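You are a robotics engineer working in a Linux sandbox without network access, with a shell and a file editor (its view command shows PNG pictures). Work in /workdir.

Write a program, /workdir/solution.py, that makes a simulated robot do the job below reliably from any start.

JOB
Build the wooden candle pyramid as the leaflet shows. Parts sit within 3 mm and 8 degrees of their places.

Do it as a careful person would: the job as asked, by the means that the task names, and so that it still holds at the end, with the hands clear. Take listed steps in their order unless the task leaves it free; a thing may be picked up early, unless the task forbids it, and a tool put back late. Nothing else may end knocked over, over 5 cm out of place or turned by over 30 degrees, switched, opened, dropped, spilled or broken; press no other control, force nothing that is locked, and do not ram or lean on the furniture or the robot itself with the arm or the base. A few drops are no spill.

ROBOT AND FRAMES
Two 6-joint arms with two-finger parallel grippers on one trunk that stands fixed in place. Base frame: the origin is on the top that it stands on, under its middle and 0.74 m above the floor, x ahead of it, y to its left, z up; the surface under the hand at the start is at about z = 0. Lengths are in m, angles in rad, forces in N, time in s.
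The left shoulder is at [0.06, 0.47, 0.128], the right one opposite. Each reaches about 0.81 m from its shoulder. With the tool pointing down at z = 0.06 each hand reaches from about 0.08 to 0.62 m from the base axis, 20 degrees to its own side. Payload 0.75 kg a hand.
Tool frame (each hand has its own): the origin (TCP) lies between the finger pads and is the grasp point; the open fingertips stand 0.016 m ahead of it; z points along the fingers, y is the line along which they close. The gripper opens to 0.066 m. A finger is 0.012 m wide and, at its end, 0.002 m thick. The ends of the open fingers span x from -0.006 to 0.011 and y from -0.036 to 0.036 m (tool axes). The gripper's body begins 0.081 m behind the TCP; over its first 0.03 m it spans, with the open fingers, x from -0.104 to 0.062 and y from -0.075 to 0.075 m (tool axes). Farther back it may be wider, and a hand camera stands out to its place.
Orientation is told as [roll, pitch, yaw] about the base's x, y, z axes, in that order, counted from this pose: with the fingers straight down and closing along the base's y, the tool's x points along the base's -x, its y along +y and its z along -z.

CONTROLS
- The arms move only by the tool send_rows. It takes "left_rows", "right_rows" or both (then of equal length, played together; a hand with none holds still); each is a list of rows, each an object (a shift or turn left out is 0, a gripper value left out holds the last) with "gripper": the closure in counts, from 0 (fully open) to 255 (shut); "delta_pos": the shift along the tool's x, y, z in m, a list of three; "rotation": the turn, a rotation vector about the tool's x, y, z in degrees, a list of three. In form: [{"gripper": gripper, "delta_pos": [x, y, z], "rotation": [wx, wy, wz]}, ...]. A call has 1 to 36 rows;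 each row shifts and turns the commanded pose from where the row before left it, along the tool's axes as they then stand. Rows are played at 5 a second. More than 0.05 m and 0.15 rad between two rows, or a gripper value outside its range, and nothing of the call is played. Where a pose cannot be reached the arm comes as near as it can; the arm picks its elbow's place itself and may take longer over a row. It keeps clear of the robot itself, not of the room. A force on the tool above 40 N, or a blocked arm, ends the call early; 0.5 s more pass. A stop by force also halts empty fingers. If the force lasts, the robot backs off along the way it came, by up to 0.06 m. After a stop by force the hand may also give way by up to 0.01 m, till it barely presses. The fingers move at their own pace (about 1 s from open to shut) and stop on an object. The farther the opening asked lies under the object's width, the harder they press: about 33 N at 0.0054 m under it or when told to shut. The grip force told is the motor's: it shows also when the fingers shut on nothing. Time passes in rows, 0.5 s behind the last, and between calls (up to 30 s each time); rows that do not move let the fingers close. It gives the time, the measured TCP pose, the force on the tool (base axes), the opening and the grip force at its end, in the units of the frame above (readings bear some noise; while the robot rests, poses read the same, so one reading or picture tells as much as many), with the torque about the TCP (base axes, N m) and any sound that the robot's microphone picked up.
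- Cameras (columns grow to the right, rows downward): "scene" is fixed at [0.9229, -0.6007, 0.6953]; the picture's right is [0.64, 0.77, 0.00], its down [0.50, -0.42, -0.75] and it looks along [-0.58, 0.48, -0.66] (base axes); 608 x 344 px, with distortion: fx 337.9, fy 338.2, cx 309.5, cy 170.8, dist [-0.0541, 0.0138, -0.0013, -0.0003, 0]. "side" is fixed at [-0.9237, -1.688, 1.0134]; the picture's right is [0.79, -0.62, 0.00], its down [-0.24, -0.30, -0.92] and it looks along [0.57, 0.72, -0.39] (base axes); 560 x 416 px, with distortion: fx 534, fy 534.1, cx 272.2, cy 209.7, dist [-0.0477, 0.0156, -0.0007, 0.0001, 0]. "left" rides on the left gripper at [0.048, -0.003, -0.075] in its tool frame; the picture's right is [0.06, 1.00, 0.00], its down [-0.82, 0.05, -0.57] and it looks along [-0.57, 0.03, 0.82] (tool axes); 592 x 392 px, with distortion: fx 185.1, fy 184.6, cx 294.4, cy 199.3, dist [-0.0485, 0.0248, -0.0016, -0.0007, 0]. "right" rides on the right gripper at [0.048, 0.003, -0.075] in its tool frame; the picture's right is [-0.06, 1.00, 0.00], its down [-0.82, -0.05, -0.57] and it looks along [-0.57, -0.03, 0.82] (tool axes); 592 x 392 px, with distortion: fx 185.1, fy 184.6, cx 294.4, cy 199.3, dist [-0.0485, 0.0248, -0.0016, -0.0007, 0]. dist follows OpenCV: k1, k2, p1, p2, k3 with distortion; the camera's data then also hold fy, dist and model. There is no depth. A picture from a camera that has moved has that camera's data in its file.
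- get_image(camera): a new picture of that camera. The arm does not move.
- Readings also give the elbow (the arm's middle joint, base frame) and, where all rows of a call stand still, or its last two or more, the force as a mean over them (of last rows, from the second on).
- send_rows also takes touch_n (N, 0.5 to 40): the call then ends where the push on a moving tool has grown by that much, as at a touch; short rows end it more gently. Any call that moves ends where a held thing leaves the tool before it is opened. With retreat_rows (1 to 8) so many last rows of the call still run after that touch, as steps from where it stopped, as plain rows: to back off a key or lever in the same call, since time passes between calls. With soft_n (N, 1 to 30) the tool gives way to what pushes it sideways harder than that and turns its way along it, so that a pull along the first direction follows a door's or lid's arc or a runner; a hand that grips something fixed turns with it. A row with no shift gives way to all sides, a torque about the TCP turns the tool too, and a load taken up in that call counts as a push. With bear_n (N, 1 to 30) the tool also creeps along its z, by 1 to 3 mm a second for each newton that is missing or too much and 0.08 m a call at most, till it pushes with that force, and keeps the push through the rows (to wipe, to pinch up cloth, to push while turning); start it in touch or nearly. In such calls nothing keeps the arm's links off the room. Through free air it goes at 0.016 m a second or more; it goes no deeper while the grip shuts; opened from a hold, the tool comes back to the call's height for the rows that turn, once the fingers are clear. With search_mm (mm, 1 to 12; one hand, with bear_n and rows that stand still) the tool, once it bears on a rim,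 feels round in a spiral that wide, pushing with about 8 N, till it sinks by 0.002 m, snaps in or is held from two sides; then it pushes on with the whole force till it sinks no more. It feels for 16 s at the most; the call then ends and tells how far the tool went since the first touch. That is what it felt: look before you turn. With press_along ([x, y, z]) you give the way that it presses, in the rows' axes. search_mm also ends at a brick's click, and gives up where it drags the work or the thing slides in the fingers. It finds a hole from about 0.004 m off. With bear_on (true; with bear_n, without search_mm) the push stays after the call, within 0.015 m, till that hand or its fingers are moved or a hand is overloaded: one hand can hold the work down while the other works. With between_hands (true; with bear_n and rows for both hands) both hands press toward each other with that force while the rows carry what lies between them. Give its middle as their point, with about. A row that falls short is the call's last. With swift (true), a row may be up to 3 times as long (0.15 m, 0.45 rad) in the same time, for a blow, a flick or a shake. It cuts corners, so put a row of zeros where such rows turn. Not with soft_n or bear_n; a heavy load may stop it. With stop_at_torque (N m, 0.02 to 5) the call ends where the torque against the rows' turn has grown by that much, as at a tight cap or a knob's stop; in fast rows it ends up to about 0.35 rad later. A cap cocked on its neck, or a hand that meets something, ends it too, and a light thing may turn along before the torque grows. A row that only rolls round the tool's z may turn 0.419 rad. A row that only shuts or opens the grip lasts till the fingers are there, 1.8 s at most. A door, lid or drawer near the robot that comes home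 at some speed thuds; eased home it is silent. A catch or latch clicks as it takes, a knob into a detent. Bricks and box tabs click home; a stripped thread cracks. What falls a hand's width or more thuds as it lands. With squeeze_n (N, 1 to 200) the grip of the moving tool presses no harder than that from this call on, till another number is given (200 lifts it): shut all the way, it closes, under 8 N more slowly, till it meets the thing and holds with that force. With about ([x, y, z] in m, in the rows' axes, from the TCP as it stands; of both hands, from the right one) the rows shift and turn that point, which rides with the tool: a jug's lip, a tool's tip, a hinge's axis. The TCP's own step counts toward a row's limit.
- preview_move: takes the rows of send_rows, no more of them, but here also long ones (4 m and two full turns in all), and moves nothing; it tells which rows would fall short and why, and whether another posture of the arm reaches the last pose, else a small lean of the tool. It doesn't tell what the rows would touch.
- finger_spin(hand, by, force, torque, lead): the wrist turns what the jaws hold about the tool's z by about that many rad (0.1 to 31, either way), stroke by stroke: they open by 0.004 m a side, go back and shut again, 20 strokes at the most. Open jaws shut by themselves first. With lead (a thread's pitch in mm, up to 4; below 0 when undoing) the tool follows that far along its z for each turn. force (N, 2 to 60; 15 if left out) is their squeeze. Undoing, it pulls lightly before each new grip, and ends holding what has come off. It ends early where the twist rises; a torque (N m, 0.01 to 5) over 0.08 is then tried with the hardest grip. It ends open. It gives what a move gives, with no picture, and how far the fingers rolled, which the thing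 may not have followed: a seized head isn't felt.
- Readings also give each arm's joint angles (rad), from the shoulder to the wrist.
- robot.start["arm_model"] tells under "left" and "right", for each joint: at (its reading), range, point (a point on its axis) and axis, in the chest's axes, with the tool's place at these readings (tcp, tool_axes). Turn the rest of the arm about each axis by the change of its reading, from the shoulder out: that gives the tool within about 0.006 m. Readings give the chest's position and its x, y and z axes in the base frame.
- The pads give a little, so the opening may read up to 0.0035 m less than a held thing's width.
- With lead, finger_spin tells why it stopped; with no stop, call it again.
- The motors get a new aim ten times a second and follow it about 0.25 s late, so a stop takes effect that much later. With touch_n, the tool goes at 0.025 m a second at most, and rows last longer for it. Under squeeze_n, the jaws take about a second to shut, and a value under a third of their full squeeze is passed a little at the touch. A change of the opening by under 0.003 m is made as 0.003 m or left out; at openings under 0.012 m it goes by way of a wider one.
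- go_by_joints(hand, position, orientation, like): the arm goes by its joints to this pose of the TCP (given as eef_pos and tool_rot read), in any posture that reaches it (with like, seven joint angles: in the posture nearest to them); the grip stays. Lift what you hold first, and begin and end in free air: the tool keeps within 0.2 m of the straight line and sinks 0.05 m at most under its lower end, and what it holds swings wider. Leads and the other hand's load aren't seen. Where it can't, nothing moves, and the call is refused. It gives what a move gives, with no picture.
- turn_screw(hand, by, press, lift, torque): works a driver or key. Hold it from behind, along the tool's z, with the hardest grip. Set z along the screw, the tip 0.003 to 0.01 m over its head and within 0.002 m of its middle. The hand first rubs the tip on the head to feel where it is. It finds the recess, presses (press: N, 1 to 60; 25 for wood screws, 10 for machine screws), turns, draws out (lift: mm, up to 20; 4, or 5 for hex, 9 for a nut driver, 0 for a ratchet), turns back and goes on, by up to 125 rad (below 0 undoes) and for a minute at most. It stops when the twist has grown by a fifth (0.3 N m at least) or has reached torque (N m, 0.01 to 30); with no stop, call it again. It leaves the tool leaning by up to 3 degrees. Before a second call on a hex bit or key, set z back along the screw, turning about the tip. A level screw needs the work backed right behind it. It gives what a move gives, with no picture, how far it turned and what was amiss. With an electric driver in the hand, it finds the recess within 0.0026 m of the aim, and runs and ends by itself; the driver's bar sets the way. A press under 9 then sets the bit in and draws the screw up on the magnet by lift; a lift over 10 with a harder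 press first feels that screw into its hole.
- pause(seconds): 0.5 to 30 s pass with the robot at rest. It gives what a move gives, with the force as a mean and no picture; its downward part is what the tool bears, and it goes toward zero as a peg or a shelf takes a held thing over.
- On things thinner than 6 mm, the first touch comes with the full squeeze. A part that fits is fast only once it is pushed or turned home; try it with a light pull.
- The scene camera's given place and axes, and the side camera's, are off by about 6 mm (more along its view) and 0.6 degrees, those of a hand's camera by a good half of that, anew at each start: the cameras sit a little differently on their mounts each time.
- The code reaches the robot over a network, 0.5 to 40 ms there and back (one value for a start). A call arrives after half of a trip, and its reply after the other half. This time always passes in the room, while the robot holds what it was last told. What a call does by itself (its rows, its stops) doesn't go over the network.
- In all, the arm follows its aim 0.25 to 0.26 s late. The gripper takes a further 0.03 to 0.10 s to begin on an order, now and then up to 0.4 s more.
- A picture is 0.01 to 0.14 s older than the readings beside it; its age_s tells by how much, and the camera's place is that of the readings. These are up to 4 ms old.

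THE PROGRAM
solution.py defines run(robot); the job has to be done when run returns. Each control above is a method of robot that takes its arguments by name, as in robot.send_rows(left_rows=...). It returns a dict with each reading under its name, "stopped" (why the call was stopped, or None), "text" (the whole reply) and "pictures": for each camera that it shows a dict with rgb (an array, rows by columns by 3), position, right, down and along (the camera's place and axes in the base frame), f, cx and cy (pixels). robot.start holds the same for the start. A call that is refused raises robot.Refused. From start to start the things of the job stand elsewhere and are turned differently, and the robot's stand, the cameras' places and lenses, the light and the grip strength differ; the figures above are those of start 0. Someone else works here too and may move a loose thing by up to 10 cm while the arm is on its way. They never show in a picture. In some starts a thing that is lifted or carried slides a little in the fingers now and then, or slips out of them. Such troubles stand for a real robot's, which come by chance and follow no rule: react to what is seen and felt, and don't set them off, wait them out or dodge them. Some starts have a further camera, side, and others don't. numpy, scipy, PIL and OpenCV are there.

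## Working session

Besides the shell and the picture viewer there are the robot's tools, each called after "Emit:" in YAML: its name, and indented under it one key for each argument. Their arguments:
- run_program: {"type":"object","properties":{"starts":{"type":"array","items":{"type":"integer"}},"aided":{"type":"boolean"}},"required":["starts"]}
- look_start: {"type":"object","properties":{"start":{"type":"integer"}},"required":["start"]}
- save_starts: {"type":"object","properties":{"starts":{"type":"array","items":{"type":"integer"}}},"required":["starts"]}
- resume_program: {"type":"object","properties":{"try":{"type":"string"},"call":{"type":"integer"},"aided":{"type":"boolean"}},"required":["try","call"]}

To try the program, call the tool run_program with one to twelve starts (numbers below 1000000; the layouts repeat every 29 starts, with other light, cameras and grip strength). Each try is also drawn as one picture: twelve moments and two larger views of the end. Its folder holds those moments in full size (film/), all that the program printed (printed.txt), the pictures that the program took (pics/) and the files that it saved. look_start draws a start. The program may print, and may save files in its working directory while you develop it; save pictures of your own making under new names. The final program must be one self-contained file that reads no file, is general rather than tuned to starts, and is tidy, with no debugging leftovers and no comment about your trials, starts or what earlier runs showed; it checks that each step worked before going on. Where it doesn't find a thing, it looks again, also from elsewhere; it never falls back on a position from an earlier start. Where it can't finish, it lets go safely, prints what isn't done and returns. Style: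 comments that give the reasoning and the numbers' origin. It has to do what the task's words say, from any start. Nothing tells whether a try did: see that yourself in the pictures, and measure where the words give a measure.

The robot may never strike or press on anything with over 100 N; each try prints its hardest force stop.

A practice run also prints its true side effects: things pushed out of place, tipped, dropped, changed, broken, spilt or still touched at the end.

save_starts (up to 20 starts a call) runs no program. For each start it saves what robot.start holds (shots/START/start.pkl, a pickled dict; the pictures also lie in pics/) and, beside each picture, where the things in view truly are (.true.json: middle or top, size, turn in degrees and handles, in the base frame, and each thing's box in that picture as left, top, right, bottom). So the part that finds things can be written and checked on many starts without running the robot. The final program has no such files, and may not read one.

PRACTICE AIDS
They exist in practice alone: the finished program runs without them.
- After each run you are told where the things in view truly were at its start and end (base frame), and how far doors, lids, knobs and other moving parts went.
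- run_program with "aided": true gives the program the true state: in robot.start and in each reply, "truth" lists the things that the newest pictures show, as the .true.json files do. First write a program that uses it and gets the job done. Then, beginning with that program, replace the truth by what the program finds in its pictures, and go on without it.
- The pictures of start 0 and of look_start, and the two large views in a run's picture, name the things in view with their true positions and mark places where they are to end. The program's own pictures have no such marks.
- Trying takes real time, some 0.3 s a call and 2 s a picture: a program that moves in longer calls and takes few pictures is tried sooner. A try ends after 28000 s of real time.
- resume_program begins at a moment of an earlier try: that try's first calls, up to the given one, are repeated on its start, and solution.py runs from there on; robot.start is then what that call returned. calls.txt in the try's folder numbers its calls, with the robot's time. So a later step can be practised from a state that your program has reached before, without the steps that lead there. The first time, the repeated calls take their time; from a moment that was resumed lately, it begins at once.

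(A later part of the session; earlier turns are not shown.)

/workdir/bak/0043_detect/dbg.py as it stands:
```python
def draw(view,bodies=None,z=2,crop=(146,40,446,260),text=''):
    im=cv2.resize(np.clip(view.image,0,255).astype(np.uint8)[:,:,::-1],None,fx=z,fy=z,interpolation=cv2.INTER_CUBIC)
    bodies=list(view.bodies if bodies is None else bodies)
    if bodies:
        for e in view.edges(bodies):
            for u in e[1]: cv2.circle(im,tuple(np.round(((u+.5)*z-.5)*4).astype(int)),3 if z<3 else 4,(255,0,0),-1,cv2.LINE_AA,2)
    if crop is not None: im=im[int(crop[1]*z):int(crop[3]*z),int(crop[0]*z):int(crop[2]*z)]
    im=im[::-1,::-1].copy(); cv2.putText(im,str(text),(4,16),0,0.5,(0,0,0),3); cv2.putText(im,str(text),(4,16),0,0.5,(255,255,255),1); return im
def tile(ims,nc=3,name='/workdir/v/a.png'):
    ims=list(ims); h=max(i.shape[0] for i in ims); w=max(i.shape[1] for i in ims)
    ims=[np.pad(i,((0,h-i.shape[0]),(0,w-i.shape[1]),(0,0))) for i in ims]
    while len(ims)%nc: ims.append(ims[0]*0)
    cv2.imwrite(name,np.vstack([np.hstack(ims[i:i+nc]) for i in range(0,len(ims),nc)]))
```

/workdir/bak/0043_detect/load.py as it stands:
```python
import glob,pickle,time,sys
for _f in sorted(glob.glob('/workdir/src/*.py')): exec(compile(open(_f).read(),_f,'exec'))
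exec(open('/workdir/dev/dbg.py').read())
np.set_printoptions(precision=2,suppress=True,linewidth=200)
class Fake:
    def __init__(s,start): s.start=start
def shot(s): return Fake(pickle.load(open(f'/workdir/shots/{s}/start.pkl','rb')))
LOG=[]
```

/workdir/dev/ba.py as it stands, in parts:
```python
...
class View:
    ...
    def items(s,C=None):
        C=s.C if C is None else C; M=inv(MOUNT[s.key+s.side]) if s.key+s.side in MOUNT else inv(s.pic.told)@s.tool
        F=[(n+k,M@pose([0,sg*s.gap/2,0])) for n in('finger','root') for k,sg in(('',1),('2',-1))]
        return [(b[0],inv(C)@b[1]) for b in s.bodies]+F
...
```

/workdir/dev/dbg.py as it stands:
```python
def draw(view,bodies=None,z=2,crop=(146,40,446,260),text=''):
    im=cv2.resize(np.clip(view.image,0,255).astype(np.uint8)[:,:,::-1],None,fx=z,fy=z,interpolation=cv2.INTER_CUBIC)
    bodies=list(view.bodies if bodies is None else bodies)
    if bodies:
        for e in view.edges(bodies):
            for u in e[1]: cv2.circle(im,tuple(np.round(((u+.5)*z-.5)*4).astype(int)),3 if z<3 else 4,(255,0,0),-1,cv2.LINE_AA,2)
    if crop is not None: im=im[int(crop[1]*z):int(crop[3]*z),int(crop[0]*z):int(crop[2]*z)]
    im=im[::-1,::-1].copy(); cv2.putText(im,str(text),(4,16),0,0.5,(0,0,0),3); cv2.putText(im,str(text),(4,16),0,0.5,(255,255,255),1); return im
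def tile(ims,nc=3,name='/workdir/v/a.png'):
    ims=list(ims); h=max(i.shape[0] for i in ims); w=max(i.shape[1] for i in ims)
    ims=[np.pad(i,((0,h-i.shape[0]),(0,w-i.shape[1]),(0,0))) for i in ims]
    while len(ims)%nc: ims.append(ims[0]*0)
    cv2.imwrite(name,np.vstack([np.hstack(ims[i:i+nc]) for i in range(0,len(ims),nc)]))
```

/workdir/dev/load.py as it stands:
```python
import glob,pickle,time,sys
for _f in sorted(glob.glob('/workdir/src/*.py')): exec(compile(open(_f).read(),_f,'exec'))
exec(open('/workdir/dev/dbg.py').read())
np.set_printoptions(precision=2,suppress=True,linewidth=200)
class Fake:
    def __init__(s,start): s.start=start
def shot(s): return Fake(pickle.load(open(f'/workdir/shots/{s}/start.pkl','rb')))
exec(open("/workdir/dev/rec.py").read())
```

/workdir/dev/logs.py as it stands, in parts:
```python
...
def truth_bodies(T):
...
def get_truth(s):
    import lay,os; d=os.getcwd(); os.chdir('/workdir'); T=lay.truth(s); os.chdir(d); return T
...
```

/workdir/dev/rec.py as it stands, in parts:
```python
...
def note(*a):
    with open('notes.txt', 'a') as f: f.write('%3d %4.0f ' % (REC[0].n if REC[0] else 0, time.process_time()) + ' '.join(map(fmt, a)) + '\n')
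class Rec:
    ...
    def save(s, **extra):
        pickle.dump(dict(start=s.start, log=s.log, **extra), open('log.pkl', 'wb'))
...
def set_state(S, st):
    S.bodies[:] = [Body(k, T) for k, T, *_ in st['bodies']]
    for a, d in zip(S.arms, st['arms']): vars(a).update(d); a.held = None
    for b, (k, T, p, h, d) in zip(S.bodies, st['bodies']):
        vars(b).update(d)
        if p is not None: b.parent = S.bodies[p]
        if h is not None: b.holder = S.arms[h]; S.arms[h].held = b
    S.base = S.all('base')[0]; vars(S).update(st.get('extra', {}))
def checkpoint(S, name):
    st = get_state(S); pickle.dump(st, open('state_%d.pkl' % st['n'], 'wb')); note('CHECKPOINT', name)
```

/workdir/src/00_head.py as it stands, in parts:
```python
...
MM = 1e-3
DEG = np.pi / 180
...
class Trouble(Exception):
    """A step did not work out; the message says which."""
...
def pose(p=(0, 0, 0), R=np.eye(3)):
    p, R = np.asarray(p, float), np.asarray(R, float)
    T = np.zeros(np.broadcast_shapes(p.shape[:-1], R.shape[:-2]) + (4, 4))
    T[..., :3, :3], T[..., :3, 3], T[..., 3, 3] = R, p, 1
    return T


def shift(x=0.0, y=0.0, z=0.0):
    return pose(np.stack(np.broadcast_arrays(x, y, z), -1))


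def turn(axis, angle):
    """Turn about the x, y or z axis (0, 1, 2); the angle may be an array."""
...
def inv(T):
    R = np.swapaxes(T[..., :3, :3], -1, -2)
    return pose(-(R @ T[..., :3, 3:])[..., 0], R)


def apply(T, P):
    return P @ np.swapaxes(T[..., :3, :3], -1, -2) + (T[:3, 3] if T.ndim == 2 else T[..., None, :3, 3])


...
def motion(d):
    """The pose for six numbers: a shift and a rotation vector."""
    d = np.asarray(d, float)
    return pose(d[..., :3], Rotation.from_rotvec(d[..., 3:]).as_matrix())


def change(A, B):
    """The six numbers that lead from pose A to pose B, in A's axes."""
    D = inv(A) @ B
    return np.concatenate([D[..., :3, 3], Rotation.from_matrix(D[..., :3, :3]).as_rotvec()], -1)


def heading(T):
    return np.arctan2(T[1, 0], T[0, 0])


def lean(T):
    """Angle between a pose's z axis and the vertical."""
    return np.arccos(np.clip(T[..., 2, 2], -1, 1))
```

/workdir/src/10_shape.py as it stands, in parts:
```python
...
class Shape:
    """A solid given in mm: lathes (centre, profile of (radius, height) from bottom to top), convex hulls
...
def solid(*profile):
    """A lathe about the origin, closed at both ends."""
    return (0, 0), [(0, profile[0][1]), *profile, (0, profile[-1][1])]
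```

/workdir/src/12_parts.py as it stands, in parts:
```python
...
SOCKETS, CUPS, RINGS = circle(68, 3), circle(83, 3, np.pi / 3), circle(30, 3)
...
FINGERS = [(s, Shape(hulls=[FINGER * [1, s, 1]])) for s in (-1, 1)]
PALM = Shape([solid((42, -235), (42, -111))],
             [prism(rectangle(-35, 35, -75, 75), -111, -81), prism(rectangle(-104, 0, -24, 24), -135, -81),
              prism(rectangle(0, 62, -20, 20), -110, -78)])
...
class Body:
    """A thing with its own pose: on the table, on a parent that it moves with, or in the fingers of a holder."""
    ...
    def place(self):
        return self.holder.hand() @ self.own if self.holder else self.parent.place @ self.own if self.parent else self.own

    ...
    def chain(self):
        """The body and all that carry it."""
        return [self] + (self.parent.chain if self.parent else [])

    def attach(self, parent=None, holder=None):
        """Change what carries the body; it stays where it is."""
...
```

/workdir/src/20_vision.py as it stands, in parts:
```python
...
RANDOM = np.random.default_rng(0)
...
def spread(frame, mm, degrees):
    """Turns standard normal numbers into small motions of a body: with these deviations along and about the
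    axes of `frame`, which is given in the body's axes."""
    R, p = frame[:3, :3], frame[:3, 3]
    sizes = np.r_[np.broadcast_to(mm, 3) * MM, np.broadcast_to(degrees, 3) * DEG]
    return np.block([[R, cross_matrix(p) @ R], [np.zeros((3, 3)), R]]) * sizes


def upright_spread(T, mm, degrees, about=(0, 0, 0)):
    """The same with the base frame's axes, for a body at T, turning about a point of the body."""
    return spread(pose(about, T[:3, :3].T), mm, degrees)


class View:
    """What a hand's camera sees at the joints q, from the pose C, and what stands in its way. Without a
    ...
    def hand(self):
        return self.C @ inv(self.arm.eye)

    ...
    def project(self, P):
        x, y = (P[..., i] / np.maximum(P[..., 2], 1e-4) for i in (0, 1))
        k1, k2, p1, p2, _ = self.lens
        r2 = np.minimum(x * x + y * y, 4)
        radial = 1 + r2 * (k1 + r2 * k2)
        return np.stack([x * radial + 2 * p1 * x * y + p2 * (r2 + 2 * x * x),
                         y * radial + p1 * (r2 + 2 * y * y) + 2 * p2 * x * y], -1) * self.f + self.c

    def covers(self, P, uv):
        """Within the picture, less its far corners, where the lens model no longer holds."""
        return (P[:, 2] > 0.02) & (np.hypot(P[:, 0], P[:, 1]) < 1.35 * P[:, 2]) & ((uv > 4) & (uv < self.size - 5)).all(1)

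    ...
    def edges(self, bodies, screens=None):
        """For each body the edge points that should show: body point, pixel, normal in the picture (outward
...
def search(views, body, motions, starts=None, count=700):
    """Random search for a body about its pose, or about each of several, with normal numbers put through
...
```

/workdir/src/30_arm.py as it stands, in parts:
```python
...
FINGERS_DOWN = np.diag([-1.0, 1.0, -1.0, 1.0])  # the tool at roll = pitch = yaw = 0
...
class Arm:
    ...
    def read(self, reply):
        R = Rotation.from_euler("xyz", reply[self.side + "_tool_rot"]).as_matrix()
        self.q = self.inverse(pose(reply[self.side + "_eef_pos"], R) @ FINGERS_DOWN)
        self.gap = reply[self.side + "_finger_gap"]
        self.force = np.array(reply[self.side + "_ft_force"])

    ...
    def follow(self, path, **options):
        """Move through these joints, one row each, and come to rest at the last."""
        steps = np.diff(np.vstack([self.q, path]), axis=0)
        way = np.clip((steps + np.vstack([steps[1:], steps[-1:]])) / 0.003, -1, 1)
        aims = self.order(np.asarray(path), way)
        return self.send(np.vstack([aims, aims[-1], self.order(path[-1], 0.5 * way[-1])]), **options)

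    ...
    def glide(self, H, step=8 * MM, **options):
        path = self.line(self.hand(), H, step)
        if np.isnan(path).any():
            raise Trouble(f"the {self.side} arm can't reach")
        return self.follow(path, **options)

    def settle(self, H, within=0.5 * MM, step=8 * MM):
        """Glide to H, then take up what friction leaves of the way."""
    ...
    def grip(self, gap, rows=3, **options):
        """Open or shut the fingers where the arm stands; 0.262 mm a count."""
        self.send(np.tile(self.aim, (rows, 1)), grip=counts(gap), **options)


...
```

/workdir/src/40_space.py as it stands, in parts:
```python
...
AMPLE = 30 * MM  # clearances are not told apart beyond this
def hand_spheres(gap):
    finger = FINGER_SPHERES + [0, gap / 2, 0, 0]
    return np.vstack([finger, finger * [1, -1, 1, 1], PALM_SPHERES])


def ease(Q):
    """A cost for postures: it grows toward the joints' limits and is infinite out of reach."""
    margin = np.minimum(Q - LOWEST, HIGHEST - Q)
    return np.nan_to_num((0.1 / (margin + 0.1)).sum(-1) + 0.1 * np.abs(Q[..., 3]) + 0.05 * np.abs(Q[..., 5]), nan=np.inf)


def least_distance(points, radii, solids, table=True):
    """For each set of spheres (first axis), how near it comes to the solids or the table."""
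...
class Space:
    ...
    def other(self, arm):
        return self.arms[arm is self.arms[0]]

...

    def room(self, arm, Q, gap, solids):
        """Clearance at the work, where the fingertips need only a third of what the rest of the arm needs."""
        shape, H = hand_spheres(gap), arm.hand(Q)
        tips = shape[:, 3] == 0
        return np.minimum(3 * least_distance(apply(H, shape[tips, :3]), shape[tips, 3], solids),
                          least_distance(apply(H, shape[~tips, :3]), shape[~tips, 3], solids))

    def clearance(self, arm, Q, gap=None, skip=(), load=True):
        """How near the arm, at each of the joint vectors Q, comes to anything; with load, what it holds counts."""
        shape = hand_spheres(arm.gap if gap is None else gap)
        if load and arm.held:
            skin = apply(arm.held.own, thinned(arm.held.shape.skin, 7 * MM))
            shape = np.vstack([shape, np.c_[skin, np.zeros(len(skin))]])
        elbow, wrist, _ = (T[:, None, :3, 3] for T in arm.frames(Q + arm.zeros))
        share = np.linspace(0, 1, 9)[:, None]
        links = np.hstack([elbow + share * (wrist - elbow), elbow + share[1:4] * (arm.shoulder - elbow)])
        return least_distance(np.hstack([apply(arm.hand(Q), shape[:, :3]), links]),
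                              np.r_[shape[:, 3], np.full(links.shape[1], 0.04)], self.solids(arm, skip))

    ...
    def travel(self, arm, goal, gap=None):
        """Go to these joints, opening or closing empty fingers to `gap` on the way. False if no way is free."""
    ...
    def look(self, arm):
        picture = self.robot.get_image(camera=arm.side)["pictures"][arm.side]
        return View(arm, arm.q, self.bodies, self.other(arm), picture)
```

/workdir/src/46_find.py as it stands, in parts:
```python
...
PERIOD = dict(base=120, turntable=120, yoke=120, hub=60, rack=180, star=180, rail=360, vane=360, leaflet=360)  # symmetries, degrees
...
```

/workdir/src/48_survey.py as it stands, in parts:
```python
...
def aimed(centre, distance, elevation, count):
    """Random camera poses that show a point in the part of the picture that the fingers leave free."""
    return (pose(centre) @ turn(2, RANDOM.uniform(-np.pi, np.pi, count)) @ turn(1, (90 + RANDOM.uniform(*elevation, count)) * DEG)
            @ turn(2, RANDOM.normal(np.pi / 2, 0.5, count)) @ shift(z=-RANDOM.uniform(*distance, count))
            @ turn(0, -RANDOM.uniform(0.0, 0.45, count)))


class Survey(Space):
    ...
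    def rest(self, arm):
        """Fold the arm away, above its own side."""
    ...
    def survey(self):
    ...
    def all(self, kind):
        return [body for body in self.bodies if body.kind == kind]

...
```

```bash
cd /workdir; cat > src/50_grasp.py <<'E'


# ---------------------------------------------------------------------------- choosing grasps

PAD = shift(3.5 * MM, 0, 11 * MM)  # the middle of a pad in the fingers' frame; its tip is 6.5 mm on and 10 mm wide
BEARINGS = turn(2, np.arange(0, 360, 15) * DEG)
# Round parts: their width where they are held, and heights above which the fingertips stay (mm).
ROUND = dict(turntable=(8.1, (105, 128)), tree=(23.6, (9,)), snowman=(23.2, (12,)), bell=(18.9, (20,)),
             pillar=(15.8, (66, 92)), candle=(13.4, (38, 48)), hub=(16, (39.3,)))
OPEN, LET_GO = 14 * MM, 8 * MM  # how much wider than a part the fingers are before they take it, and after


def pinches(frames, floor, tilts):
    """A part's poses in fingers that close along the frames' y, tilted by these degrees with the camera on the
    lower side. The cost prefers 25 degrees, from where the camera sees under the part."""
    t = np.repeat(np.array(tilts) * DEG, len(frames))
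    height = shift(z=floor * MM + 6.5 * MM * np.cos(t) + 5 * MM * np.abs(np.sin(t)))
    return PAD @ turn(1, t) @ inv(np.tile(frames, (len(tilts), 1, 1)) @ height @ FINGERS_DOWN), 0.012 * np.abs(t / DEG - 25)


def grasps(kind, fallen=False):
    """All grasps of a part: its poses in the fingers, its widths there, their costs, and which serve to put it in."""
    tilts, both = range(-30, 61, 10), turn(2, np.array([0, np.pi]))
    if kind in ROUND:
        width, floors = ROUND[kind]
        sets = [(*pinches(BEARINGS, floor, range(-70, 131, 10) if fallen else tilts), width, True) for floor in floors]
        if fallen:  # close to the table, only the pads' ends get at it
            sets = [(shift(z=3 * MM) @ G, *rest) for G, *rest in sets]
    elif kind == "yoke":
        arms = turn(2, np.arange(3) * 120 * DEG) @ shift(39 * MM)
        sets = [(*pinches((arms[:, None] @ both).reshape(-1, 4, 4), 1.8, tilts), 21.8, True)]
    elif kind == "star":
        sets = [(*pinches(both, 23, tilts), 6.6, True)]
    else:
        sets = [(*pinches(shift(9 * MM) @ both, 1.8, tilts), 7.7, True)]
        blade = shift(64 * MM, 0, 8.1 * MM) @ turn(0, 28.5 * DEG) @ BEARINGS @ turn(0, np.pi / 2)
        G = PAD @ inv((blade[:, None] @ both).reshape(-1, 4, 4))
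        sets.append((G, np.zeros(len(G)), 2.6, False))
    return (np.vstack([s[0] for s in sets]), np.concatenate([np.full(len(s[0]), s[2] * MM) for s in sets]),
            np.concatenate([s[1] for s in sets]), np.concatenate([np.full(len(s[0]), s[3]) for s in sets]))


class Seat:
    """Where a part goes: its possible poses on a parent, and how deep it sinks in (mm)."""

    def __init__(self, parent, poses, depth):
        self.parent, self.poses, self.depth = parent, np.reshape(poses, (-1, 4, 4)), depth * MM


class Planner(Survey):
    def costs(self, arm, H, gap, lift, solids, carried=None):
        """The cost of working at each hand pose H, infinite where it can't be done. The hand must also get
        45 mm back along its fingers, and up by `lift`, where it need not clear what it carries."""
        flat = H.reshape(-1, 4, 4)
        _, first, back = np.unique(np.round(flat[:, :3].reshape(-1, 12) + 1e-4, 3), axis=0, return_index=True, return_inverse=True)
        flat = flat[first]
        Q = arm.joints(np.array([flat @ shift(z=-d * MM) for d in (0, 12, 26, 45)] + [shift(z=lift * s) @ flat for s in (0.5, 1)]))
        cost, room = ease(Q).max(0), np.full(len(flat), AMPLE)
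        for k, joints in enumerate(Q):
            alive = np.isfinite(cost) & (room > 2 * MM)
            if alive.any():
                near = solids + ([(carried.shape, carried.place)] if carried and k < 4 else [])
                room[alive] = np.minimum(room[alive], self.room(arm, joints[alive], gap, near))
        return np.where(room > 2 * MM, cost + 6 * MM / np.maximum(room, MM), np.inf)[back.ravel()].reshape(H.shape[:-2])

    def pick_costs(self, arm, body, G, widths):
        solids, cost = self.solids(arm, (body, self.other(arm))), np.full(len(G), np.inf)
        for width in np.unique(widths):
            some = widths == width
            cost[some] = self.costs(arm, body.place @ inv(G[some]), width + OPEN, 40 * MM, solids, body)
        return cost

    def seat_costs(self, arm, body, seat, G, width):
        """For each grasp and each pose of the seat."""
        H = seat.parent.place @ seat.poses @ inv(G)[:, None]
        return self.costs(arm, H, width + LET_GO, seat.depth + 20 * MM, self.solids(arm, (body, self.other(arm))))

    def choose(self, body, seat):
        """The arms and grasps to pick a part with, best first: (cost, arm, pose in the fingers, width). A part
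        that has to change hands on the way costs more."""
        G, widths, cost, final = grasps(body.kind, lean(body.place) > 0.5)
        onward = {}
        for arm in self.arms:
            onward[arm] = np.full(len(G), np.inf)
            onward[arm][final] = cost[final] + self.seat_costs(arm, body, seat, G[final], widths[0]).min(1)
        choices = []
        for arm in self.arms:
            total = self.pick_costs(arm, body, G, widths) + np.minimum(onward[arm], self.handing_costs(arm, body, G, widths, final, onward))
            choices += [(total[k], arm, G[k], widths[k]) for k in np.argsort(total)[:5] if np.isfinite(total[k])]
        return sorted(choices, key=lambda choice: choice[0])

    def handing_costs(self, arm, body, G, widths, final, onward):
        return np.where(final, np.inf, 5 + onward[self.other(arm)].min())
E
cat > /tmp/f1.py <<'E'
exec(open('/workdir/dev/logs.py').read())
import os; os.chdir('/tmp')
for s in range(int(sys.argv[1]),29,2):
    S=Planner(shot(s)); S.bodies+=truth_bodies(get_truth(s)); S.base=base=S.all('base')[0]; L,R=S.arms; t=time.time()
    S.bodies.append(Body('leaflet',shift(max(0.43,base.own[0,3]+.14),base.own[1,3]+.04)))
    out=[]
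    def do(b,seat):
        ch=S.choose(b,seat)
        if not ch:
            G,w,c,f=grasps(b.kind); out.append(b.kind[:2].upper()+'!(%s|%s)'%(''.join(a.side[0] for a in S.arms if np.isfinite(S.pick_costs(a,b,G,w)).any()),''.join(a.side[0] for a in S.arms if np.isfinite(S.seat_costs(a,b,seat,G[f],w[0])).any()))); k=0
        else:
            c,arm,G,w=ch[0]; k=S.seat_costs(arm,b,seat,G[None],w)[0].argmin(); out.append('%s%s%.1f/%.0f'%(b.kind[:2],arm.side[0].upper(),c,lean(G@FINGERS_DOWN)/DEG))
        b.parent=seat.parent; b.own=seat.poses[k]; b.seated=True
    far=lambda par,Ts:sorted(range(3),key=lambda k:-np.linalg.norm((par.place@Ts[k])[:2,3]-L.shoulder[:2]))
    tt=S.all('turntable')
    if not tt or len(S.bodies)<15: print(s,'incomplete'); continue
    tt=tt[0]; do(tt,Seat(base,shift(z=.0181)@BEARINGS,7.5)); d=L.shoulder-base.own[:3,3]; tt.own=shift(z=.0181)@turn(2,np.arctan2(d[1],d[0])-heading(base.own)+float(sys.argv[2])*DEG)
    Ts=[shift(*c*MM,.0162) for c in RINGS]
    for k in far(tt,Ts): do(S.all(('bell','tree','snowman')[k])[0],Seat(tt,Ts[k]@BEARINGS,6))
    for kind,C in(('pillar',SOCKETS),('candle',CUPS)):
        Ts=[shift(*c*MM,.0182) for c in C]
        for k in far(base,Ts):
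            b=min((b for b in S.all(kind) if not b.seated),key=lambda b:np.linalg.norm(b.own[:2,3]-L.shoulder[:2])); do(b,Seat(base,Ts[k]@BEARINGS,13))
    do(S.all('yoke')[0],Seat(base,shift(z=.1268)@turn(2,np.arange(3)*120*DEG),42))
    hub=S.all('hub')[0]; do(hub,Seat(tt,shift(z=.132)@BEARINGS,20))
    v=Body('vane',np.eye(4)); G,w,c,f=grasps('vane'); seat=Seat(hub,BEARINGS@shift(.021,0,.038),18)
    out+=[''.join('#' if np.isfinite(x) else '.' for x in S.seat_costs(a,v,seat,G[f],w[0]).min(0)) for a in S.arms]
    print(s,' '.join(out),'%.0fs'%(time.time()-t),flush=True)
E
(timeout 550 python3 /tmp/f1.py 0 0 > /tmp/o1.txt 2>&1 &  timeout 550 python3 /tmp/f1.py 1 0 > /tmp/o2.txt 2>&1; wait); cat /tmp/o1.txt /tmp/o2.txt
```

```text
0 tuL1.7/20 trL2.7/20 snL2.5/10 beL2.1/20 piL2.0/20 piL2.0/20 piL1.7/20 caL2.8/20 caL1.8/20 caL1.7/20 yoR3.1/20 huR3.5/30 ######################## #########.##########..## 5s
2 tuL1.6/20 snL2.5/10 trL2.2/10 beL2.1/20 piL1.8/10 piL1.8/10 piL1.7/10 caL2.2/10 caL1.7/20 caL1.7/20 yoL3.0/20 huR3.6/40 ######################## ....########.....######. 5s
4 tuL1.6/20 trL2.7/20 snL2.8/10 beL1.9/20 piL1.8/10 piL1.8/10 piL1.7/20 caL2.1/10 caL1.7/20 caL1.7/20 yoR3.1/20 huR3.1/20 ######################## ######################## 8s
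6 tuL1.7/20 trL2.3/10 snL2.7/40 beL1.9/20 piL1.9/10 piL1.8/20 piL1.7/10 caL2.2/10 caL1.8/20 caL1.7/20 yoR3.1/20 huR3.4/20 ######################## ######################## 8s
8 tuL1.7/20 trL2.4/10 snL2.6/10 beL2.0/20 piL2.0/20 piL2.0/30 piL1.7/20 CA!(l|r) caL1.8/20 caL1.7/20 yoR3.0/20 huR3.4/30 #######.###########.#### ##..##########..######## 7s
10 tuL1.6/20 snL2.3/10 trL2.3/10 beL1.9/20 piL1.8/10 piL1.8/20 piL1.7/20 caL2.0/0 caL1.7/20 caL1.7/20 yoR3.1/20 huR3.3/30 ######################## #.###########.########## 8s
12 tuL1.8/30 trL3.0/50 snL3.0/50 beL2.0/30 piL2.4/50 piL2.4/40 piL1.7/20 CA!(l|r) caL1.9/20 caL1.8/20 yoR3.0/20 huR3.2/20 ....#########....####### ######################## 7s
14 tuL1.8/20 trL2.6/20 snL3.0/40 beL1.8/20 piL2.2/20 piL2.2/20 piL1.7/20 CA!(l|r) caL1.8/20 caL1.8/20 yoR3.0/20 huR3.4/30 #########.###########.## #####.################## 8s
16 tuL1.7/20 trL2.5/10 snL2.6/10 beL2.1/20 piL2.1/30 piL1.8/30 piL1.8/30 caL2.7/20 caL2.0/20 caL1.6/20 yoR3.1/20 huR3.1/20 ###.###########.######## ######################## 7s
18 tuL1.7/20 trL2.5/40 snL2.5/30 beL2.6/30 piL1.7/10 piL1.8/10 piL1.7/20 caL1.9/0 caL1.9/20 caL1.8/20 yoL3.0/20 huR3.5/30 ######################## ...##########...######## 8s
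20 tuL1.7/20 trR2.1/20 snL2.7/20 beL2.0/20 piL2.1/20 piL2.1/30 piL1.6/20 CA!(l|r) caL1.7/20 caL1.7/20 yoR3.0/10 huR3.5/30 #####.###########.###### #############.########## 8s
22 tuL1.6/20 snL2.4/10 trL2.3/10 beL2.1/20 piL1.9/10 piL1.8/20 piL1.6/20 caL2.2/10 caL1.7/20 caL1.7/20 yoL3.0/20 huR3.8/40 ######################## ####.....######.....#### 8s
24 tuL1.7/20 trL2.3/10 snL2.5/10 beL1.9/20 piL1.9/10 piL1.9/20 piL1.7/20 caL2.2/10 caL1.8/20 caL1.7/20 yoL2.9/20 huR3.6/40 ######################## ####.....######.....#### 7s
26 tuL1.7/20 trL2.3/10 snL2.5/10 beL2.0/20 piL2.0/20 piL2.0/20 piL1.6/20 caL2.8/20 caL1.8/20 caL1.8/20 yoR3.1/20 huR3.4/30 ######################## ###.###########.######## 8s
28 tuL1.7/20 trL2.2/10 snL2.5/10 beL2.0/20 piL1.8/20 piL1.7/20 piL1.7/20 caL2.0/0 caL2.0/0 caL1.7/20 yoR3.6/40 huR3.6/30 ######################## #######....#######....## 8s
1 tuL1.7/20 trR2.1/20 snL2.4/10 beL2.0/20 piL1.8/10 piL1.8/10 piL1.7/10 caL2.2/10 caL1.8/20 caL1.7/20 yoL2.9/20 huR3.6/30 ######################## .#########...#########.. 6s
3 tuL1.7/20 trR2.0/20 snL3.0/40 beL1.9/20 piL2.0/20 piL2.0/30 piL1.6/20 caL3.1/20 caL1.8/20 caL1.7/20 yoR3.1/20 huR3.4/30 ##.###########.######### #########..##########... 6s
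5 tuR1.7/20 trR2.4/30 snL2.9/50 beL2.1/30 piL2.4/40 piL2.3/40 piL1.7/20 CA!(l|r) caL1.9/20 caL1.8/20 yoR3.1/20 huR3.3/20 ...#########....#######. ######################## 8s
7 tuL1.7/20 snL2.3/10 trL2.2/10 beL2.3/30 piL1.9/10 piL1.9/10 piL1.7/10 caL2.2/10 caL1.8/20 caL1.7/20 yoR3.1/20 huR3.4/30 ######################## .###########.########### 8s
9 tuL1.7/20 snL2.4/10 trL2.3/10 beL1.9/20 piL1.9/10 piL1.8/20 piL1.6/20 caL2.2/10 caL1.8/20 caL1.7/20 yoR3.1/20 huR3.2/20 ######################## #########.###########.## 8s
11 tuL1.8/30 trL2.9/50 snL3.0/40 BE!(|lr) piL2.3/40 piL2.3/40 piL1.7/20 CA!(l|r) caL1.9/20 caL1.8/20 yoR3.0/10 huR3.3/20 #######...#########...## ######################## 8s
13 tuL1.6/20 trL2.3/10 snL2.4/10 beL2.1/20 piL1.8/10 piL1.8/20 piL1.9/30 caL2.1/10 caL1.8/20 caL1.7/20 yoR3.2/20 huR3.5/30 ######################## .##########..##########. 7s
15 tuL1.7/20 trL2.8/20 snL2.4/10 beL2.0/20 piL1.9/10 piL1.9/10 piL1.7/10 caL2.2/10 caL1.7/20 caL1.7/20 yoR3.1/30 huL3.6/40 ######################## ....########.....######. 7s
17 tuL1.6/20 snL2.5/10 TR!(|lr) beL2.0/20 piL1.8/10 piL1.9/20 piL1.8/30 caL2.1/10 caL1.7/20 caL1.7/20 yoR3.0/20 huR3.4/30 ######################## #..##########..######### 8s
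19 tuL1.6/20 trR2.0/20 snL2.6/10 beL2.0/20 piL1.8/10 piL1.8/10 piL1.7/10 caL2.0/0 caL1.8/20 caL1.7/20 yoL3.0/20 huR3.4/30 ######################## ########...##########..# 8s
21 tuL1.6/20 trL2.3/10 snL2.7/30 beL2.1/20 piL1.9/10 piL1.9/10 piL1.7/20 caL2.2/10 caL1.8/20 caL1.7/20 yoR3.5/30 huR3.4/30 ######################## ##.##################### 8s
23 tuL1.6/20 trL2.3/10 snL2.6/10 beL2.2/20 piL1.9/10 piL1.9/20 piL1.7/20 caL2.2/10 caL1.7/20 caL1.7/20 yoR3.1/20 huR3.4/30 ######################## ####..##########..###### 7s
25 tuL1.7/30 trL2.6/10 snL2.7/10 beL2.0/20 piL2.0/30 piL1.7/20 piL1.7/20 caL2.7/20 caL2.6/30 caL1.6/20 yoL3.3/30 huR3.6/30 .###########.########### ######...#########....## 7s
27 tuR1.7/30 trL3.0/50 snL3.2/50 beL2.0/30 piL2.4/50 piL2.4/40 piL1.7/20 CA!(l|r) caL1.9/20 caL1.8/20 yoR3.0/10 huR3.2/20 ###....#######....###### ######################## 8s
```

```bash
cd /workdir; cat > /tmp/f2.py <<'E'
exec(open('/workdir/dev/logs.py').read())
import os; os.chdir('/tmp')
for s,k in((11,'bell'),(17,'tree')):
    S=Planner(shot(s)); S.bodies+=truth_bodies(get_truth(s)); b=S.all(k)[0]; print(s,b.own[:3,3],[(o.kind,o.own[:2,3]) for o in S.bodies if np.linalg.norm(o.own[:3,3]-b.own[:3,3])<.13])
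    G,w,c,f=grasps(k)
    for a in S.arms:
        Q=a.joints(b.own@inv(G)); ok=np.isfinite(Q).all(1); print(a.side,ok.sum(), [(o.kind,np.isfinite(S.costs(a,b.own@inv(G),w[0]+OPEN,.04,[(o.shape,o.own)])).sum()) for o in S.bodies if np.linalg.norm(o.own[:3,3]-b.own[:3,3])<.15] if ok.any() else '')
E
python3 /tmp/f2.py
```

```text
11 [ 0.48 -0.09  0.  ] [('bell', array([ 0.48, -0.09]))]
left 19 [('bell', np.int64(14)), ('base', np.int64(12))]
right 148 [('bell', np.int64(135)), ('base', np.int64(130))]
17 [0.43 0.15 0.  ] [('tree', array([0.43, 0.15])), ('candle', array([0.41, 0.27]))]
left 204 [('tree', np.int64(188)), ('turntable', np.int64(173)), ('candle', np.int64(173)), ('pillar', np.int64(160))]
right 12 [('tree', np.int64(10)), ('turntable', np.int64(10)), ('candle', np.int64(10)), ('pillar', np.int64(10))]
```

```bash
cd /workdir; python3 - <<'E'
p='src/50_grasp.py'; s=open(p).read()
s=s[:s.index("    def choose(self, body, seat):")]+'''    def onward(self, arm, body, seat):
        """The grasps with which this arm can put the part in: poses in the fingers, their width, their costs."""
        G, widths, cost, final = grasps(body.kind, lean(body.place) > 0.5 and not body.holder)
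        cost[final] += self.seat_costs(arm, body, seat, G[final], widths[0]).min(1)
        return G, widths, np.where(final, cost, np.inf)

    def choose(self, body, seat):
        """The ways to pick a part, best first: (arm, pose in the fingers, width). Those come last with
        which it has to change hands on the way."""
        onward = {arm: self.onward(arm, body, seat) for arm in self.arms}
        picks = {arm: self.pick_costs(arm, body, *onward[arm][:2]) for arm in self.arms}
        for direct in (True, False):
            ways = [(cost, arm, G, width) for arm in self.arms
                    for G, width, cost in zip(*onward[arm][:2], picks[arm] + (onward[arm][2] if direct else 0)) if np.isfinite(cost)]
            for _, arm, G, width in sorted(ways, key=lambda way: way[0])[:3 if direct else 40]:
                if direct or self.meetings(arm, body, G, width, onward[self.other(arm)]):
                    yield arm, G, width

    def meetings(self, giver, body, held, width, onward):
        """Where a part, held like this, can pass to the other hand: (the giver's joints, the taker's grasp, its width)."""
        taker, (G, widths, cost) = self.other(giver), onward
        fit = np.flatnonzero(np.isfinite(cost))
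        if not len(fit):
            return []
        # In the part's frame: the taker has to get in past the giver's fingers, and these out past the taker's.
        solids = [(shape, inv(held) @ shift(z=-back * MM) @ shift(y=s * (width + LET_GO) / 2))
                  for s, shape in FINGERS + [(0, PALM)] for back in (0, 20, 45)]
        room = np.min([self.room(inv(G[fit]) @ shift(z=-back * MM), widths[0] + OPEN, solids, False) for back in (0, 20, 45)], 0)
        cost = cost[fit] + np.where(room > 4 * MM, 12 * MM / np.maximum(room, MM), np.inf)
        fit, cost = (x[np.argsort(cost)[:min(24, np.isfinite(cost).sum())]] for x in (fit, cost))
        if not len(fit):
            return []
        n = 4000
        spot = RANDOM.uniform([0.1, -0.3, 0.1], [0.5, 0.3, 0.36], (n, 3))
        bearing = np.arctan2(*(spot - giver.shoulder).T[1::-1]) + RANDOM.normal(0, 0.6, n)
        H = pose(spot) @ turn(2, bearing) @ turn(1, -RANDOM.uniform(0, 1.3, n)) @ FINGERS_DOWN @ turn(2, RANDOM.uniform(-2.5, 2.5, n))
        own = np.maximum(ease(giver.joints(H)), ease(giver.joints(H @ shift(z=-45 * MM))))
        H, own = H[np.isfinite(own)], own[np.isfinite(own)]
        T = (H @ held)[:, None] @ inv(G[fit])
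        # A part that drops here should fall on the bare table, and not far.
        over = np.min([np.hypot(*(H[:, :2, 3] - apply(b.place, b.shape.middle[None])[0, :2]).T) - b.shape.radius
                       for b in self.bodies if b is not body and b.kind not in ("leaflet", "rail")], 0)
        total = (cost + np.maximum(ease(taker.joints(T)), ease(taker.joints(T @ shift(z=-45 * MM))))
                 + (own + 2 * H[:, 2, 3] + 8 * np.clip(0.05 - over, 0, 0.1))[:, None])
        found, solids = [], self.solids(giver, (body, taker))
        for i, k in zip(*np.unravel_index(np.argsort(total, None)[:300], total.shape)):
            if np.isfinite(total[i, k]) and len(found) < 3 and all(
                    self.room(P @ shift(z=-np.array([0, 45 * MM])), 0.04, solids).min() > 20 * MM for P in (H[i], T[i, k])):
                if least_distance(apply(H[i] @ held, body.shape.skin)[None], np.zeros(len(body.shape.skin)), solids)[0] > 25 * MM:
                    found.append((giver.joints(H[i]), G[fit[k]], widths[0]))
        return found

    def sharpness(self, view, bodies, centre, reach):
        """How well a view would pin down each body's place (a 3 x 3 matrix), by its edges near the centre."""
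        result = []
        for body, (points, _, normal, _, weight) in zip(bodies, view.edges(bodies)):
            P = apply(view.seen(body), points)
            g = normal * view.f / P[:, 2:]
            g = np.c_[g, -(g * P[:, :2]).sum(1) / P[:, 2]] @ view.C[:3, :3].T
            near = np.exp(-((apply(view.C, P) - centre) ** 2).sum(1) / reach ** 2)
            result.append(g.T @ (g * (weight * near)[:, None]) + np.eye(3) / (3 * MM) ** 2)
        return np.array(result)

    def go_and_see(self, arm, bodies, centre, reach, distance, partner=None, near=None):
        """Take the arm to where its view of the bodies adds most to the partner view's, preferring joints close
        to `near`. False if there is no such place."""
        other = self.other(arm)
        known = self.sharpness(partner, bodies, centre, reach) if partner else 0
        Q = arm.joints(aimed(centre, distance, (12, 80), 4000) @ inv(arm.eye))
        effort = 0.1 * ease(Q) + 0.06 * np.abs(Q - (arm.q if near is None else near)).max(1)
        some = np.flatnonzero(np.isfinite(effort))[:260]
        some = some[self.clearance(arm, Q[some]) > 16 * MM][:50]
        cost = [np.log(np.trace(np.linalg.inv(known + self.sharpness(View(arm, q, self.bodies, other), bodies, centre, reach)),
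                                axis1=1, axis2=2).sum()) / 2 for q in Q[some]] + effort[some]
        return any(self.travel(arm, Q[k]) for k in some[np.argsort(cost)[:5]])
'''
s=s.replace("self.room(arm, joints[alive], gap, near)","self.room(arm.hand(joints[alive]), gap, near)")
open(p,'w').write(s)
p='src/40_space.py'; s=open(p).read()
a=s.index("    def room(self"); b=s.index("    def clearance(")
s=s[:a]+'''    @staticmethod
    def room(H, gap, solids, table=True):
        """Clearance of a hand at work, where the fingertips need only a third of what the rest needs."""
        shape = hand_spheres(gap)
        tips = shape[:, 3] == 0
        return np.minimum(3 * least_distance(apply(H, shape[tips, :3]), shape[tips, 3], solids, table),
                          least_distance(apply(H, shape[~tips, :3]), shape[~tips, 3], solids, table))

'''+s[b:]
open(p,'w').write(s)
E
cat > src/55_take.py <<'E'


# ---------------------------------------------------------------------------- taking a part

class Lost(Trouble):
    """A part is not where it was thought to be."""

    def __init__(self, body):
        super().__init__(f"the {body.kind} is not where it was")
        self.body = body


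def play(body, scale=1.0):
    """How far a body may be from where it is thought to be: in the fingers, in its seat, or on the table."""
    if body.holder:
        return spread(inv(body.own) @ PAD, (1.2, 0.25, 1.2), (0.7, 2, 0.7)) * scale
    yaw = min(4, np.degrees(3 * MM / body.shape.radius)) if body.kind in PERIOD else 0.01
    if body.parent:
        tilt = 0.4 if body.kind in ("turntable", "yoke") else 1
        return spread(np.eye(4), 0.4, (tilt, tilt, yaw)) * scale
    if body.kind == "vane" or lean(body.own) > 0.1:
        return upright_spread(body.own, 2, 2, body.shape.middle) * scale
    return upright_spread(body.own, (2, 2, 1.5), (0.5, 0.5, yaw)) * scale


class Hands(Planner):
    def track(self, views, body):
        """Find a body, and what it stands in, afresh in views of one arm. That arm's own errors end up in
        their poses, where they do no harm to a grasp close by."""
        for view in views:
            view.spread = spread(shift(z=0.12), 0.25, 0.08)
        root = body.chain[-1]
        before = root.own
        search(views, root, play(root, 2.0 if len(views) == 1 else 1.0))
        share, count = fit(views, {link: play(link) for link in body.chain})[body]
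        note("track", body, len(views), share, count, change(before, root.own) * 1e3)
        if share < 0.3 or count < 8:
            root.own = before
            raise Lost(body)

    def take(self, arm, body, G, width):
        """Close the fingers on a body with the grasp G, after two looks from different sides."""
        def target(back=0.0):
            return body.place @ inv(G) @ shift(z=-back)

        arm.local, wide = np.eye(4), width + OPEN
        centre, ready = (target() @ PAD)[:3, 3], arm.joints(target(45 * MM))
        if arm.gap < 0.05:
            arm.grip(0.066)
        # Whatever has been moved may stand anywhere within 0.1 m, so the first look is from above all of it.
        top = apply(body.place, body.shape.corners)[:, 2].max()
        self.unseen = [] if body.chain[-1] is self.base or self.other(arm).gap < 0.02 else [(Shape([solid((130, 0), (130, top / MM))]), pose(centre * [1, 1, 0]))]
        try:
            seen = self.go_and_see(arm, [body], centre, 50 * MM, (0.11, 0.24), View(arm, ready, self.bodies, self.other(arm)), ready)
        finally:
            self.unseen = []
        views = [self.look(arm)] if seen else []
        if views:
            self.track(views, body)
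        ready = arm.joints(target(45 * MM))
        if np.isnan(ready).any() or not self.travel(arm, ready, wide):
            raise Trouble(f"no way to the {body.kind}")
        arm.glide(target(26 * MM))
        views.append(self.look(arm))
        self.track(views, body)
        arm.settle(target(12 * MM), 1.5 * MM)
        arm.settle(target(), step=4 * MM)
        note("at grasp", change(arm.hand(), target()) * 1e3)
        arm.grip(0)
        note("shut", arm.gap * 1e3, width * 1e3)
        if not width - 4.5 * MM < arm.gap < width + 2.5 * MM:
            self.release(arm, wide)
            raise Trouble(f"the fingers missed the {body.kind}")
        # The pads centre the part and square it to themselves; along them it stays as it was met.
        body.attach(holder=arm)
        slip = change(PAD, body.own @ inv(G) @ PAD) * [1, 0, 1, 0, 1, 0]
        body.own, body.seated, arm.width = PAD @ motion(slip) @ inv(PAD) @ G, False, width

    def release(self, arm, gap):
        """Open the fingers and draw them back along themselves."""
        arm.grip(gap)
        arm.glide(arm.hand() @ shift(z=-45 * MM), 6 * MM)

    def check_grip(self, arm):
        """Look at the part in the fingers, which may have let it slide."""
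        body, view = arm.held, self.look(arm)
        before = body.own
        score = search([view], body, play(body, 1.5))[0][0]
        share, count = fit([view], {body: (before, play(body, 1.5))})[body]
        note("grip", body, score, share, count, change(before @ inv(before) @ PAD, body.own @ inv(before) @ PAD) * 1e3)
        if share < 0.3:
            body.own = before

    def pick(self, body, seat):
        for arm, G, width in self.choose(body, seat):
            note("pick", body, arm.side, lean(G @ FINGERS_DOWN) / DEG, (inv(G) @ PAD)[:3, 3] * 1e3)
            self.rest(self.other(arm))
            self.take(arm, body, G, width)
            arm.glide(shift(z=18 * MM) @ arm.hand(), 4 * MM)
            arm.glide(shift(z=22 * MM) @ arm.hand())
            return self.check_grip(arm)
        raise Trouble(f"the {body.kind} can't be taken where it is")

    def hand_over(self, body, seat):
        giver, taker = body.holder, self.other(body.holder)
        self.rest(taker)
        for q, G, width in self.meetings(giver, body, body.own, giver.width, self.onward(taker, body, seat)):
            if self.travel(giver, q):
                break
        else:
            raise Trouble(f"the {body.kind} can't change hands")
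        note("meet", giver.hand()[:3, 3], lean(G @ FINGERS_DOWN) / DEG)
        body.attach()
        try:
            self.take(taker, body, G, width)
        finally:
            if not body.holder:
                body.attach(holder=giver)
        self.release(giver, giver.width + LET_GO)
        self.rest(giver)
        self.check_grip(taker)
E
cat > src/60_put.py <<'E'


# ---------------------------------------------------------------------------- putting a part in

class Fitter(Hands):
    def sight(self, arm, body, parent, helped):
        """Measure the held part against its seat, with both cameras if the other arm is there to help."""
        views = [self.look(a) for a in [arm, self.other(arm)][:1 + helped]]
        views[-1].mate = views[0]
        for view in views:
            view.C = view.arm.local @ view.expected
        before = body.own, parent.place
        found = fit(views, {link: play(link) for link in parent.chain + [body]})
        for view in views:
            view.arm.local = view.C @ inv(view.expected)
        note("sight", [(b.kind, round(s, 2), int(n)) for b, (s, n) in found.items()], "grip", change(before[0], body.own) * 1e3, "parent", change(before[1], parent.place) * 1e3)
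        return found

    def wiggle(self, arm, H, radius):
        """Two circles about H, widening to this radius."""
        k = np.arange(1, 17)
        r = radius * np.minimum(k / 10, 1)
        path = arm.joints(shift(r * np.cos(k * np.pi / 4), r * np.sin(k * np.pi / 4)) @ H)
        arm.follow(np.vstack([path[np.isfinite(path).all(1)], arm.joints(H)]))

    def insert(self, body, seat):
        arm, helper, parent = body.holder, self.other(body.holder), seat.parent
        cost = self.seat_costs(arm, body, seat, body.own[None], arm.width)[0]
        goal = seat.poses[cost.argmin()]

        def above(lift):
            return parent.place @ goal @ shift(z=lift) @ inv(body.own)

        def offset():
            return change(parent.place @ goal, body.place)

        arm.local = np.eye(4)
        self.rest(helper)
        if not self.travel(arm, arm.joints(above(seat.depth + 20 * MM))):
            raise Trouble(f"no way to the {body.kind}'s place")
        arm.glide(above(seat.depth + 7 * MM), 5 * MM)
        mouth = (parent.place @ goal @ shift(z=seat.depth))[:3, 3]
        if helper.gap < 0.05:
            helper.grip(0.066)
        helped = self.go_and_see(helper, [body, parent], mouth, 100 * MM if body.kind in ("yoke", "turntable") else 35 * MM,
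                                 (0.11, 0.2), View(arm, arm.q, self.bodies, helper))
        self.sight(arm, body, parent, helped)
        note("offset", offset() * 1e3)
        arm.settle(above(seat.depth + 2.5 * MM), 0.3 * MM, 3 * MM)
        self.sight(arm, body, parent, helped)
        note("offset", offset() * 1e3)
        height, stuck = offset()[2], 0
        while height > 0.5 * MM and stuck < 3:
            aim = max(height - 5 * MM, -2.5 * MM)
            arm.glide(above(aim), 1.7 * MM)
            note("down", aim * 1e3, offset() * 1e3, arm.force)
            if offset()[2] > max(aim + 2 * MM, 0.5 * MM):
                self.wiggle(arm, above(offset()[2] - 3 * MM), (1.5 + stuck) * MM)
                note("wiggled", offset() * 1e3, arm.force)
                stuck = stuck + 1 if offset()[2] > height - MM else 0
            height = offset()[2]
        self.sight(arm, body, parent, helped)
        note("offset", offset() * 1e3)
        arm.glide(arm.hand())
        body.attach(parent=parent)
        self.release(arm, arm.width + LET_GO)
        self.sight(arm, body, parent, helped)
        note("SEATED", body, change(goal, body.own) * 1e3)
        body.seated = True

    def mount(self, body, seat):
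        self.pick(body, seat)
        arm = body.holder
        if np.isinf(self.seat_costs(arm, body, seat, body.own[None], arm.width)).all() or arm.width < 3 * MM:
            self.hand_over(body, seat)
        self.insert(body, seat)
E
cat > src/70_job.py <<'E'


# ---------------------------------------------------------------------------- the job

class Job(Fitter):
    def seats(self, kind):
        """The free seats for parts of a kind."""
        base, (turntable,), (hub,) = self.base, self.all("turntable"), self.all("hub")
        if kind == "turntable":
            return [Seat(base, shift(z=18.1 * MM) @ BEARINGS, 7.5)]
        if kind in FIGURES:
            return [Seat(turntable, shift(*RINGS[FIGURES.index(kind)] * MM, 16.2 * MM) @ BEARINGS, 5.8)]
        if kind == "yoke":
            return [Seat(base, shift(z=126.8 * MM) @ turn(2, np.arange(3) * 120 * DEG), 42)]
        if kind == "hub":
            return [Seat(turntable, shift(z=132 * MM) @ BEARINGS, 18)]
        if kind == "star":
            return [Seat(hub, shift(z=38.1 * MM) @ BEARINGS[::4], 10)]
        if kind == "vane":
            seats = [Seat(hub, T @ shift(21 * MM, 0, 38 * MM), 18) for T in BEARINGS[::4]]
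        else:
            seats = [Seat(base, shift(*c * MM, 18.2 * MM) @ BEARINGS, 12.8) for c in (SOCKETS if kind == "pillar" else CUPS)]
        taken = [body.own[:3, 3] for body in self.all(kind) if body.seated]
        return [seat for seat in seats if all(np.linalg.norm(seat.poses[0, :3, 3] - p) > 8 * MM for p in taken)]

    def step(self, kind):
        loose = [body for body in self.all(kind) if not body.seated]
        arm = min(self.arms, key=lambda arm: np.linalg.norm(arm.shoulder - loose[0].place[:3, 3]))
        body = min(loose, key=lambda body: np.linalg.norm(arm.shoulder - body.place[:3, 3]))
        seat = max(self.seats(kind), key=lambda seat: np.linalg.norm(arm.shoulder - (seat.parent.place @ seat.poses[0])[:3, 3]))
        self.mount(body, seat)


FIGURES = ["bell", "tree", "snowman"]  # counter-clockwise from above, as the leaflet has them
ORDER = ["turntable"] + FIGURES + ["pillar"] * 3 + ["candle"] * 3 + ["yoke", "hub"] + ["vane"] * 6 + ["star"]
E
cat > dev/hooks.py <<'E'


# ---- dev overlay: pictures of every fit, resume
import json
_fit = fit
def fit(views, free, *a, **k):
    r = _fit(views, free, *a, **k)
    if DRAW[0] and not any(b.kind == 'tips' for b in free):
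        b = list(free)[-1] if any(x.holder for x in free) or sys._getframe(1).f_code.co_name == 'sight' else list(free)[0]; ims = []
        for v in views[:3]:
            P = apply(v.seen(b), b.shape.skin); uv = v.project(P); uv = uv[v.covers(P, uv)]
            if not len(uv): uv = np.array([v.c])
            h = np.clip(np.ptp(uv, axis=0).max() / 2 + 25, 55, 190); u = np.clip((uv.min(0) + uv.max(0)) / 2, h, v.size - h)
            ims.append(cv2.resize(draw(v, list(free), 220 / h, (u[0] - h, u[1] - h, u[0] + h, u[1] + h), '%d %s %s %.2f' % (REC[0].n, sys._getframe(1).f_code.co_name, v.arm.side[0], r[b][0])), (440, 440)))
        os.makedirs('fits', exist_ok=True); DRAW[1] += 1; cv2.imwrite('fits/%03d_%d.jpg' % (REC[0].n, DRAW[1]), np.hstack(ims))
    return r
DRAW = [False, 0]
def begin(robot):
    cfg = json.load(open('/workdir/dev/cfg.json'))
    if robot.start['clock'] > 1:
        st = pickle.load(open('/workdir/runs/%s/state_%d.pkl' % (cfg['try'], cfg['call']), 'rb')); now = robot.start
        robot = Rec(robot, st['n']); robot.start = st['start']; S = Job(robot); set_state(S, st); checkpoint(S, 'resumed')
    else:
        robot = Rec(robot); S = Job(robot); S.survey(); checkpoint(S, 'survey')
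    DRAW[0] = True
    return robot, S, cfg
def finish(robot):
    print('real', round(time.time() - robot.t0), 'pics', round(robot.tp), 'moves', round(robot.tm), 'cpu', round(time.process_time()), 'calls', robot.n)
    robot.save()
E
cat > dev/x8.py <<'E'

def run(robot):
    robot, S, cfg = begin(robot)
    try:
        done = sum(b.seated for b in S.bodies)
        for kind in ORDER[done:done + cfg['steps']]:
            S.step(kind); checkpoint(S, kind)
    except Exception:
        traceback.print_exc()
    finish(robot)
E
cat > cfg <<'E'
#!/bin/bash
# cfg try call steps [overlay]
cd /workdir; echo "{\"try\": \"$1\", \"call\": $2, \"steps\": $3}" > dev/cfg.json; ./mk dev/dbg.py dev/rec.py dev/hooks.py ${4:-dev/x8.py}; python3 -c "import solution"
E
chmod +x cfg; ls runs/012_start7; tail -2 runs/012_start7/calls.txt; ./cfg 012_start7 81 1
cat > /tmp/f3.py <<'E'
exec(open('/workdir/dev/logs.py').read())
import os; os.chdir('/tmp')
st=pickle.load(open('/workdir/runs/012_start7/state_81.pkl','rb')); S=Job(Fake(st['start'])); set_state(S,st)
hub=S.all('hub')[0]; hub.parent=S.base; hub.own=shift(z=.15)
for v in S.all('vane'):
    seat=S.seats('vane')[0]; t=time.time(); ch=next(S.choose(v,seat),None)
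    print(v.place[:3,3],lean(v.place)/DEG,ch and (ch[0].side,ch[2],lean(v.place@inv(ch[1])@FINGERS_DOWN)/DEG),time.time()-t)
    if ch and ch[2]<.003: print('   ',[(ch[0].hand(q)[:3,3],lean(G@FINGERS_DOWN)/DEG) for q,G,w in S.meetings(ch[0],v,ch[1],ch[2],S.onward(S.other(ch[0]),v,seat))])
b=S.all('tree')[0]; S.travel=lambda a,q:(print(q),True)[1]; t=time.time(); S.go_and_see(S.arms[0],[b],b.place[:3,3],.05,(.11,.24)); print(time.time()-t)
E
python3 /tmp/f3.py
```

```text
calls.txt
film
film.png
log.pkl
notes.txt
pics
printed.txt
solution.py
state_81.pkl
80 141.3 s get_image
81 148.7 s send_rows
[-0.04 -0.29  0.01] 85.21364357452445 ('right', np.float64(0.0026000000000000003), np.float64(41.161055798709754)) 0.13795232772827148
    [(array([0.12, 0.02, 0.14]), np.float64(40.00000000000001)), (array([0.19, 0.16, 0.16]), np.float64(40.00000000000001)), (array([0.14, 0.13, 0.23]), np.float64(40.00000000000001))]
[ 0.23 -0.51  0.01] 85.67699217404608 ('right', np.float64(0.0026000000000000003), np.float64(32.840711799981676)) 0.11269426345825195
    [(array([0.42, 0.07, 0.24]), np.float64(19.999999999999993)), (array([0.42, 0.07, 0.24]), np.float64(29.99999999999999)), (array([ 0.44, -0.04,  0.32]), np.float64(40.00000000000001))]
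[ 0.5  -0.28  0.01] 85.64482228460103 ('right', np.float64(0.0026000000000000003), np.float64(40.995466664068836)) 0.13272690773010254
    [(array([ 0.46, -0.08,  0.23]), np.float64(40.00000000000001)), (array([ 0.42, -0.04,  0.26]), np.float64(40.00000000000001)), (array([ 0.41, -0.05,  0.25]), np.float64(40.00000000000001))]
[ 0.31 -0.13  0.03] 0.40658477230776235 ('right', np.float64(0.0077), np.float64(40.178709135992946)) 0.05596470832824707
[ 0.31 -0.38  0.02] 1.1963292499873635 None 0.03395271301269531
[ 0.36 -0.26  0.03] 0.6289652815140471 ('right', np.float64(0.0077), np.float64(30.361144823416588)) 0.05101299285888672
[ 0.05  0.48  1.6  -0.33  1.37  2.14]
0.24588441848754883
```

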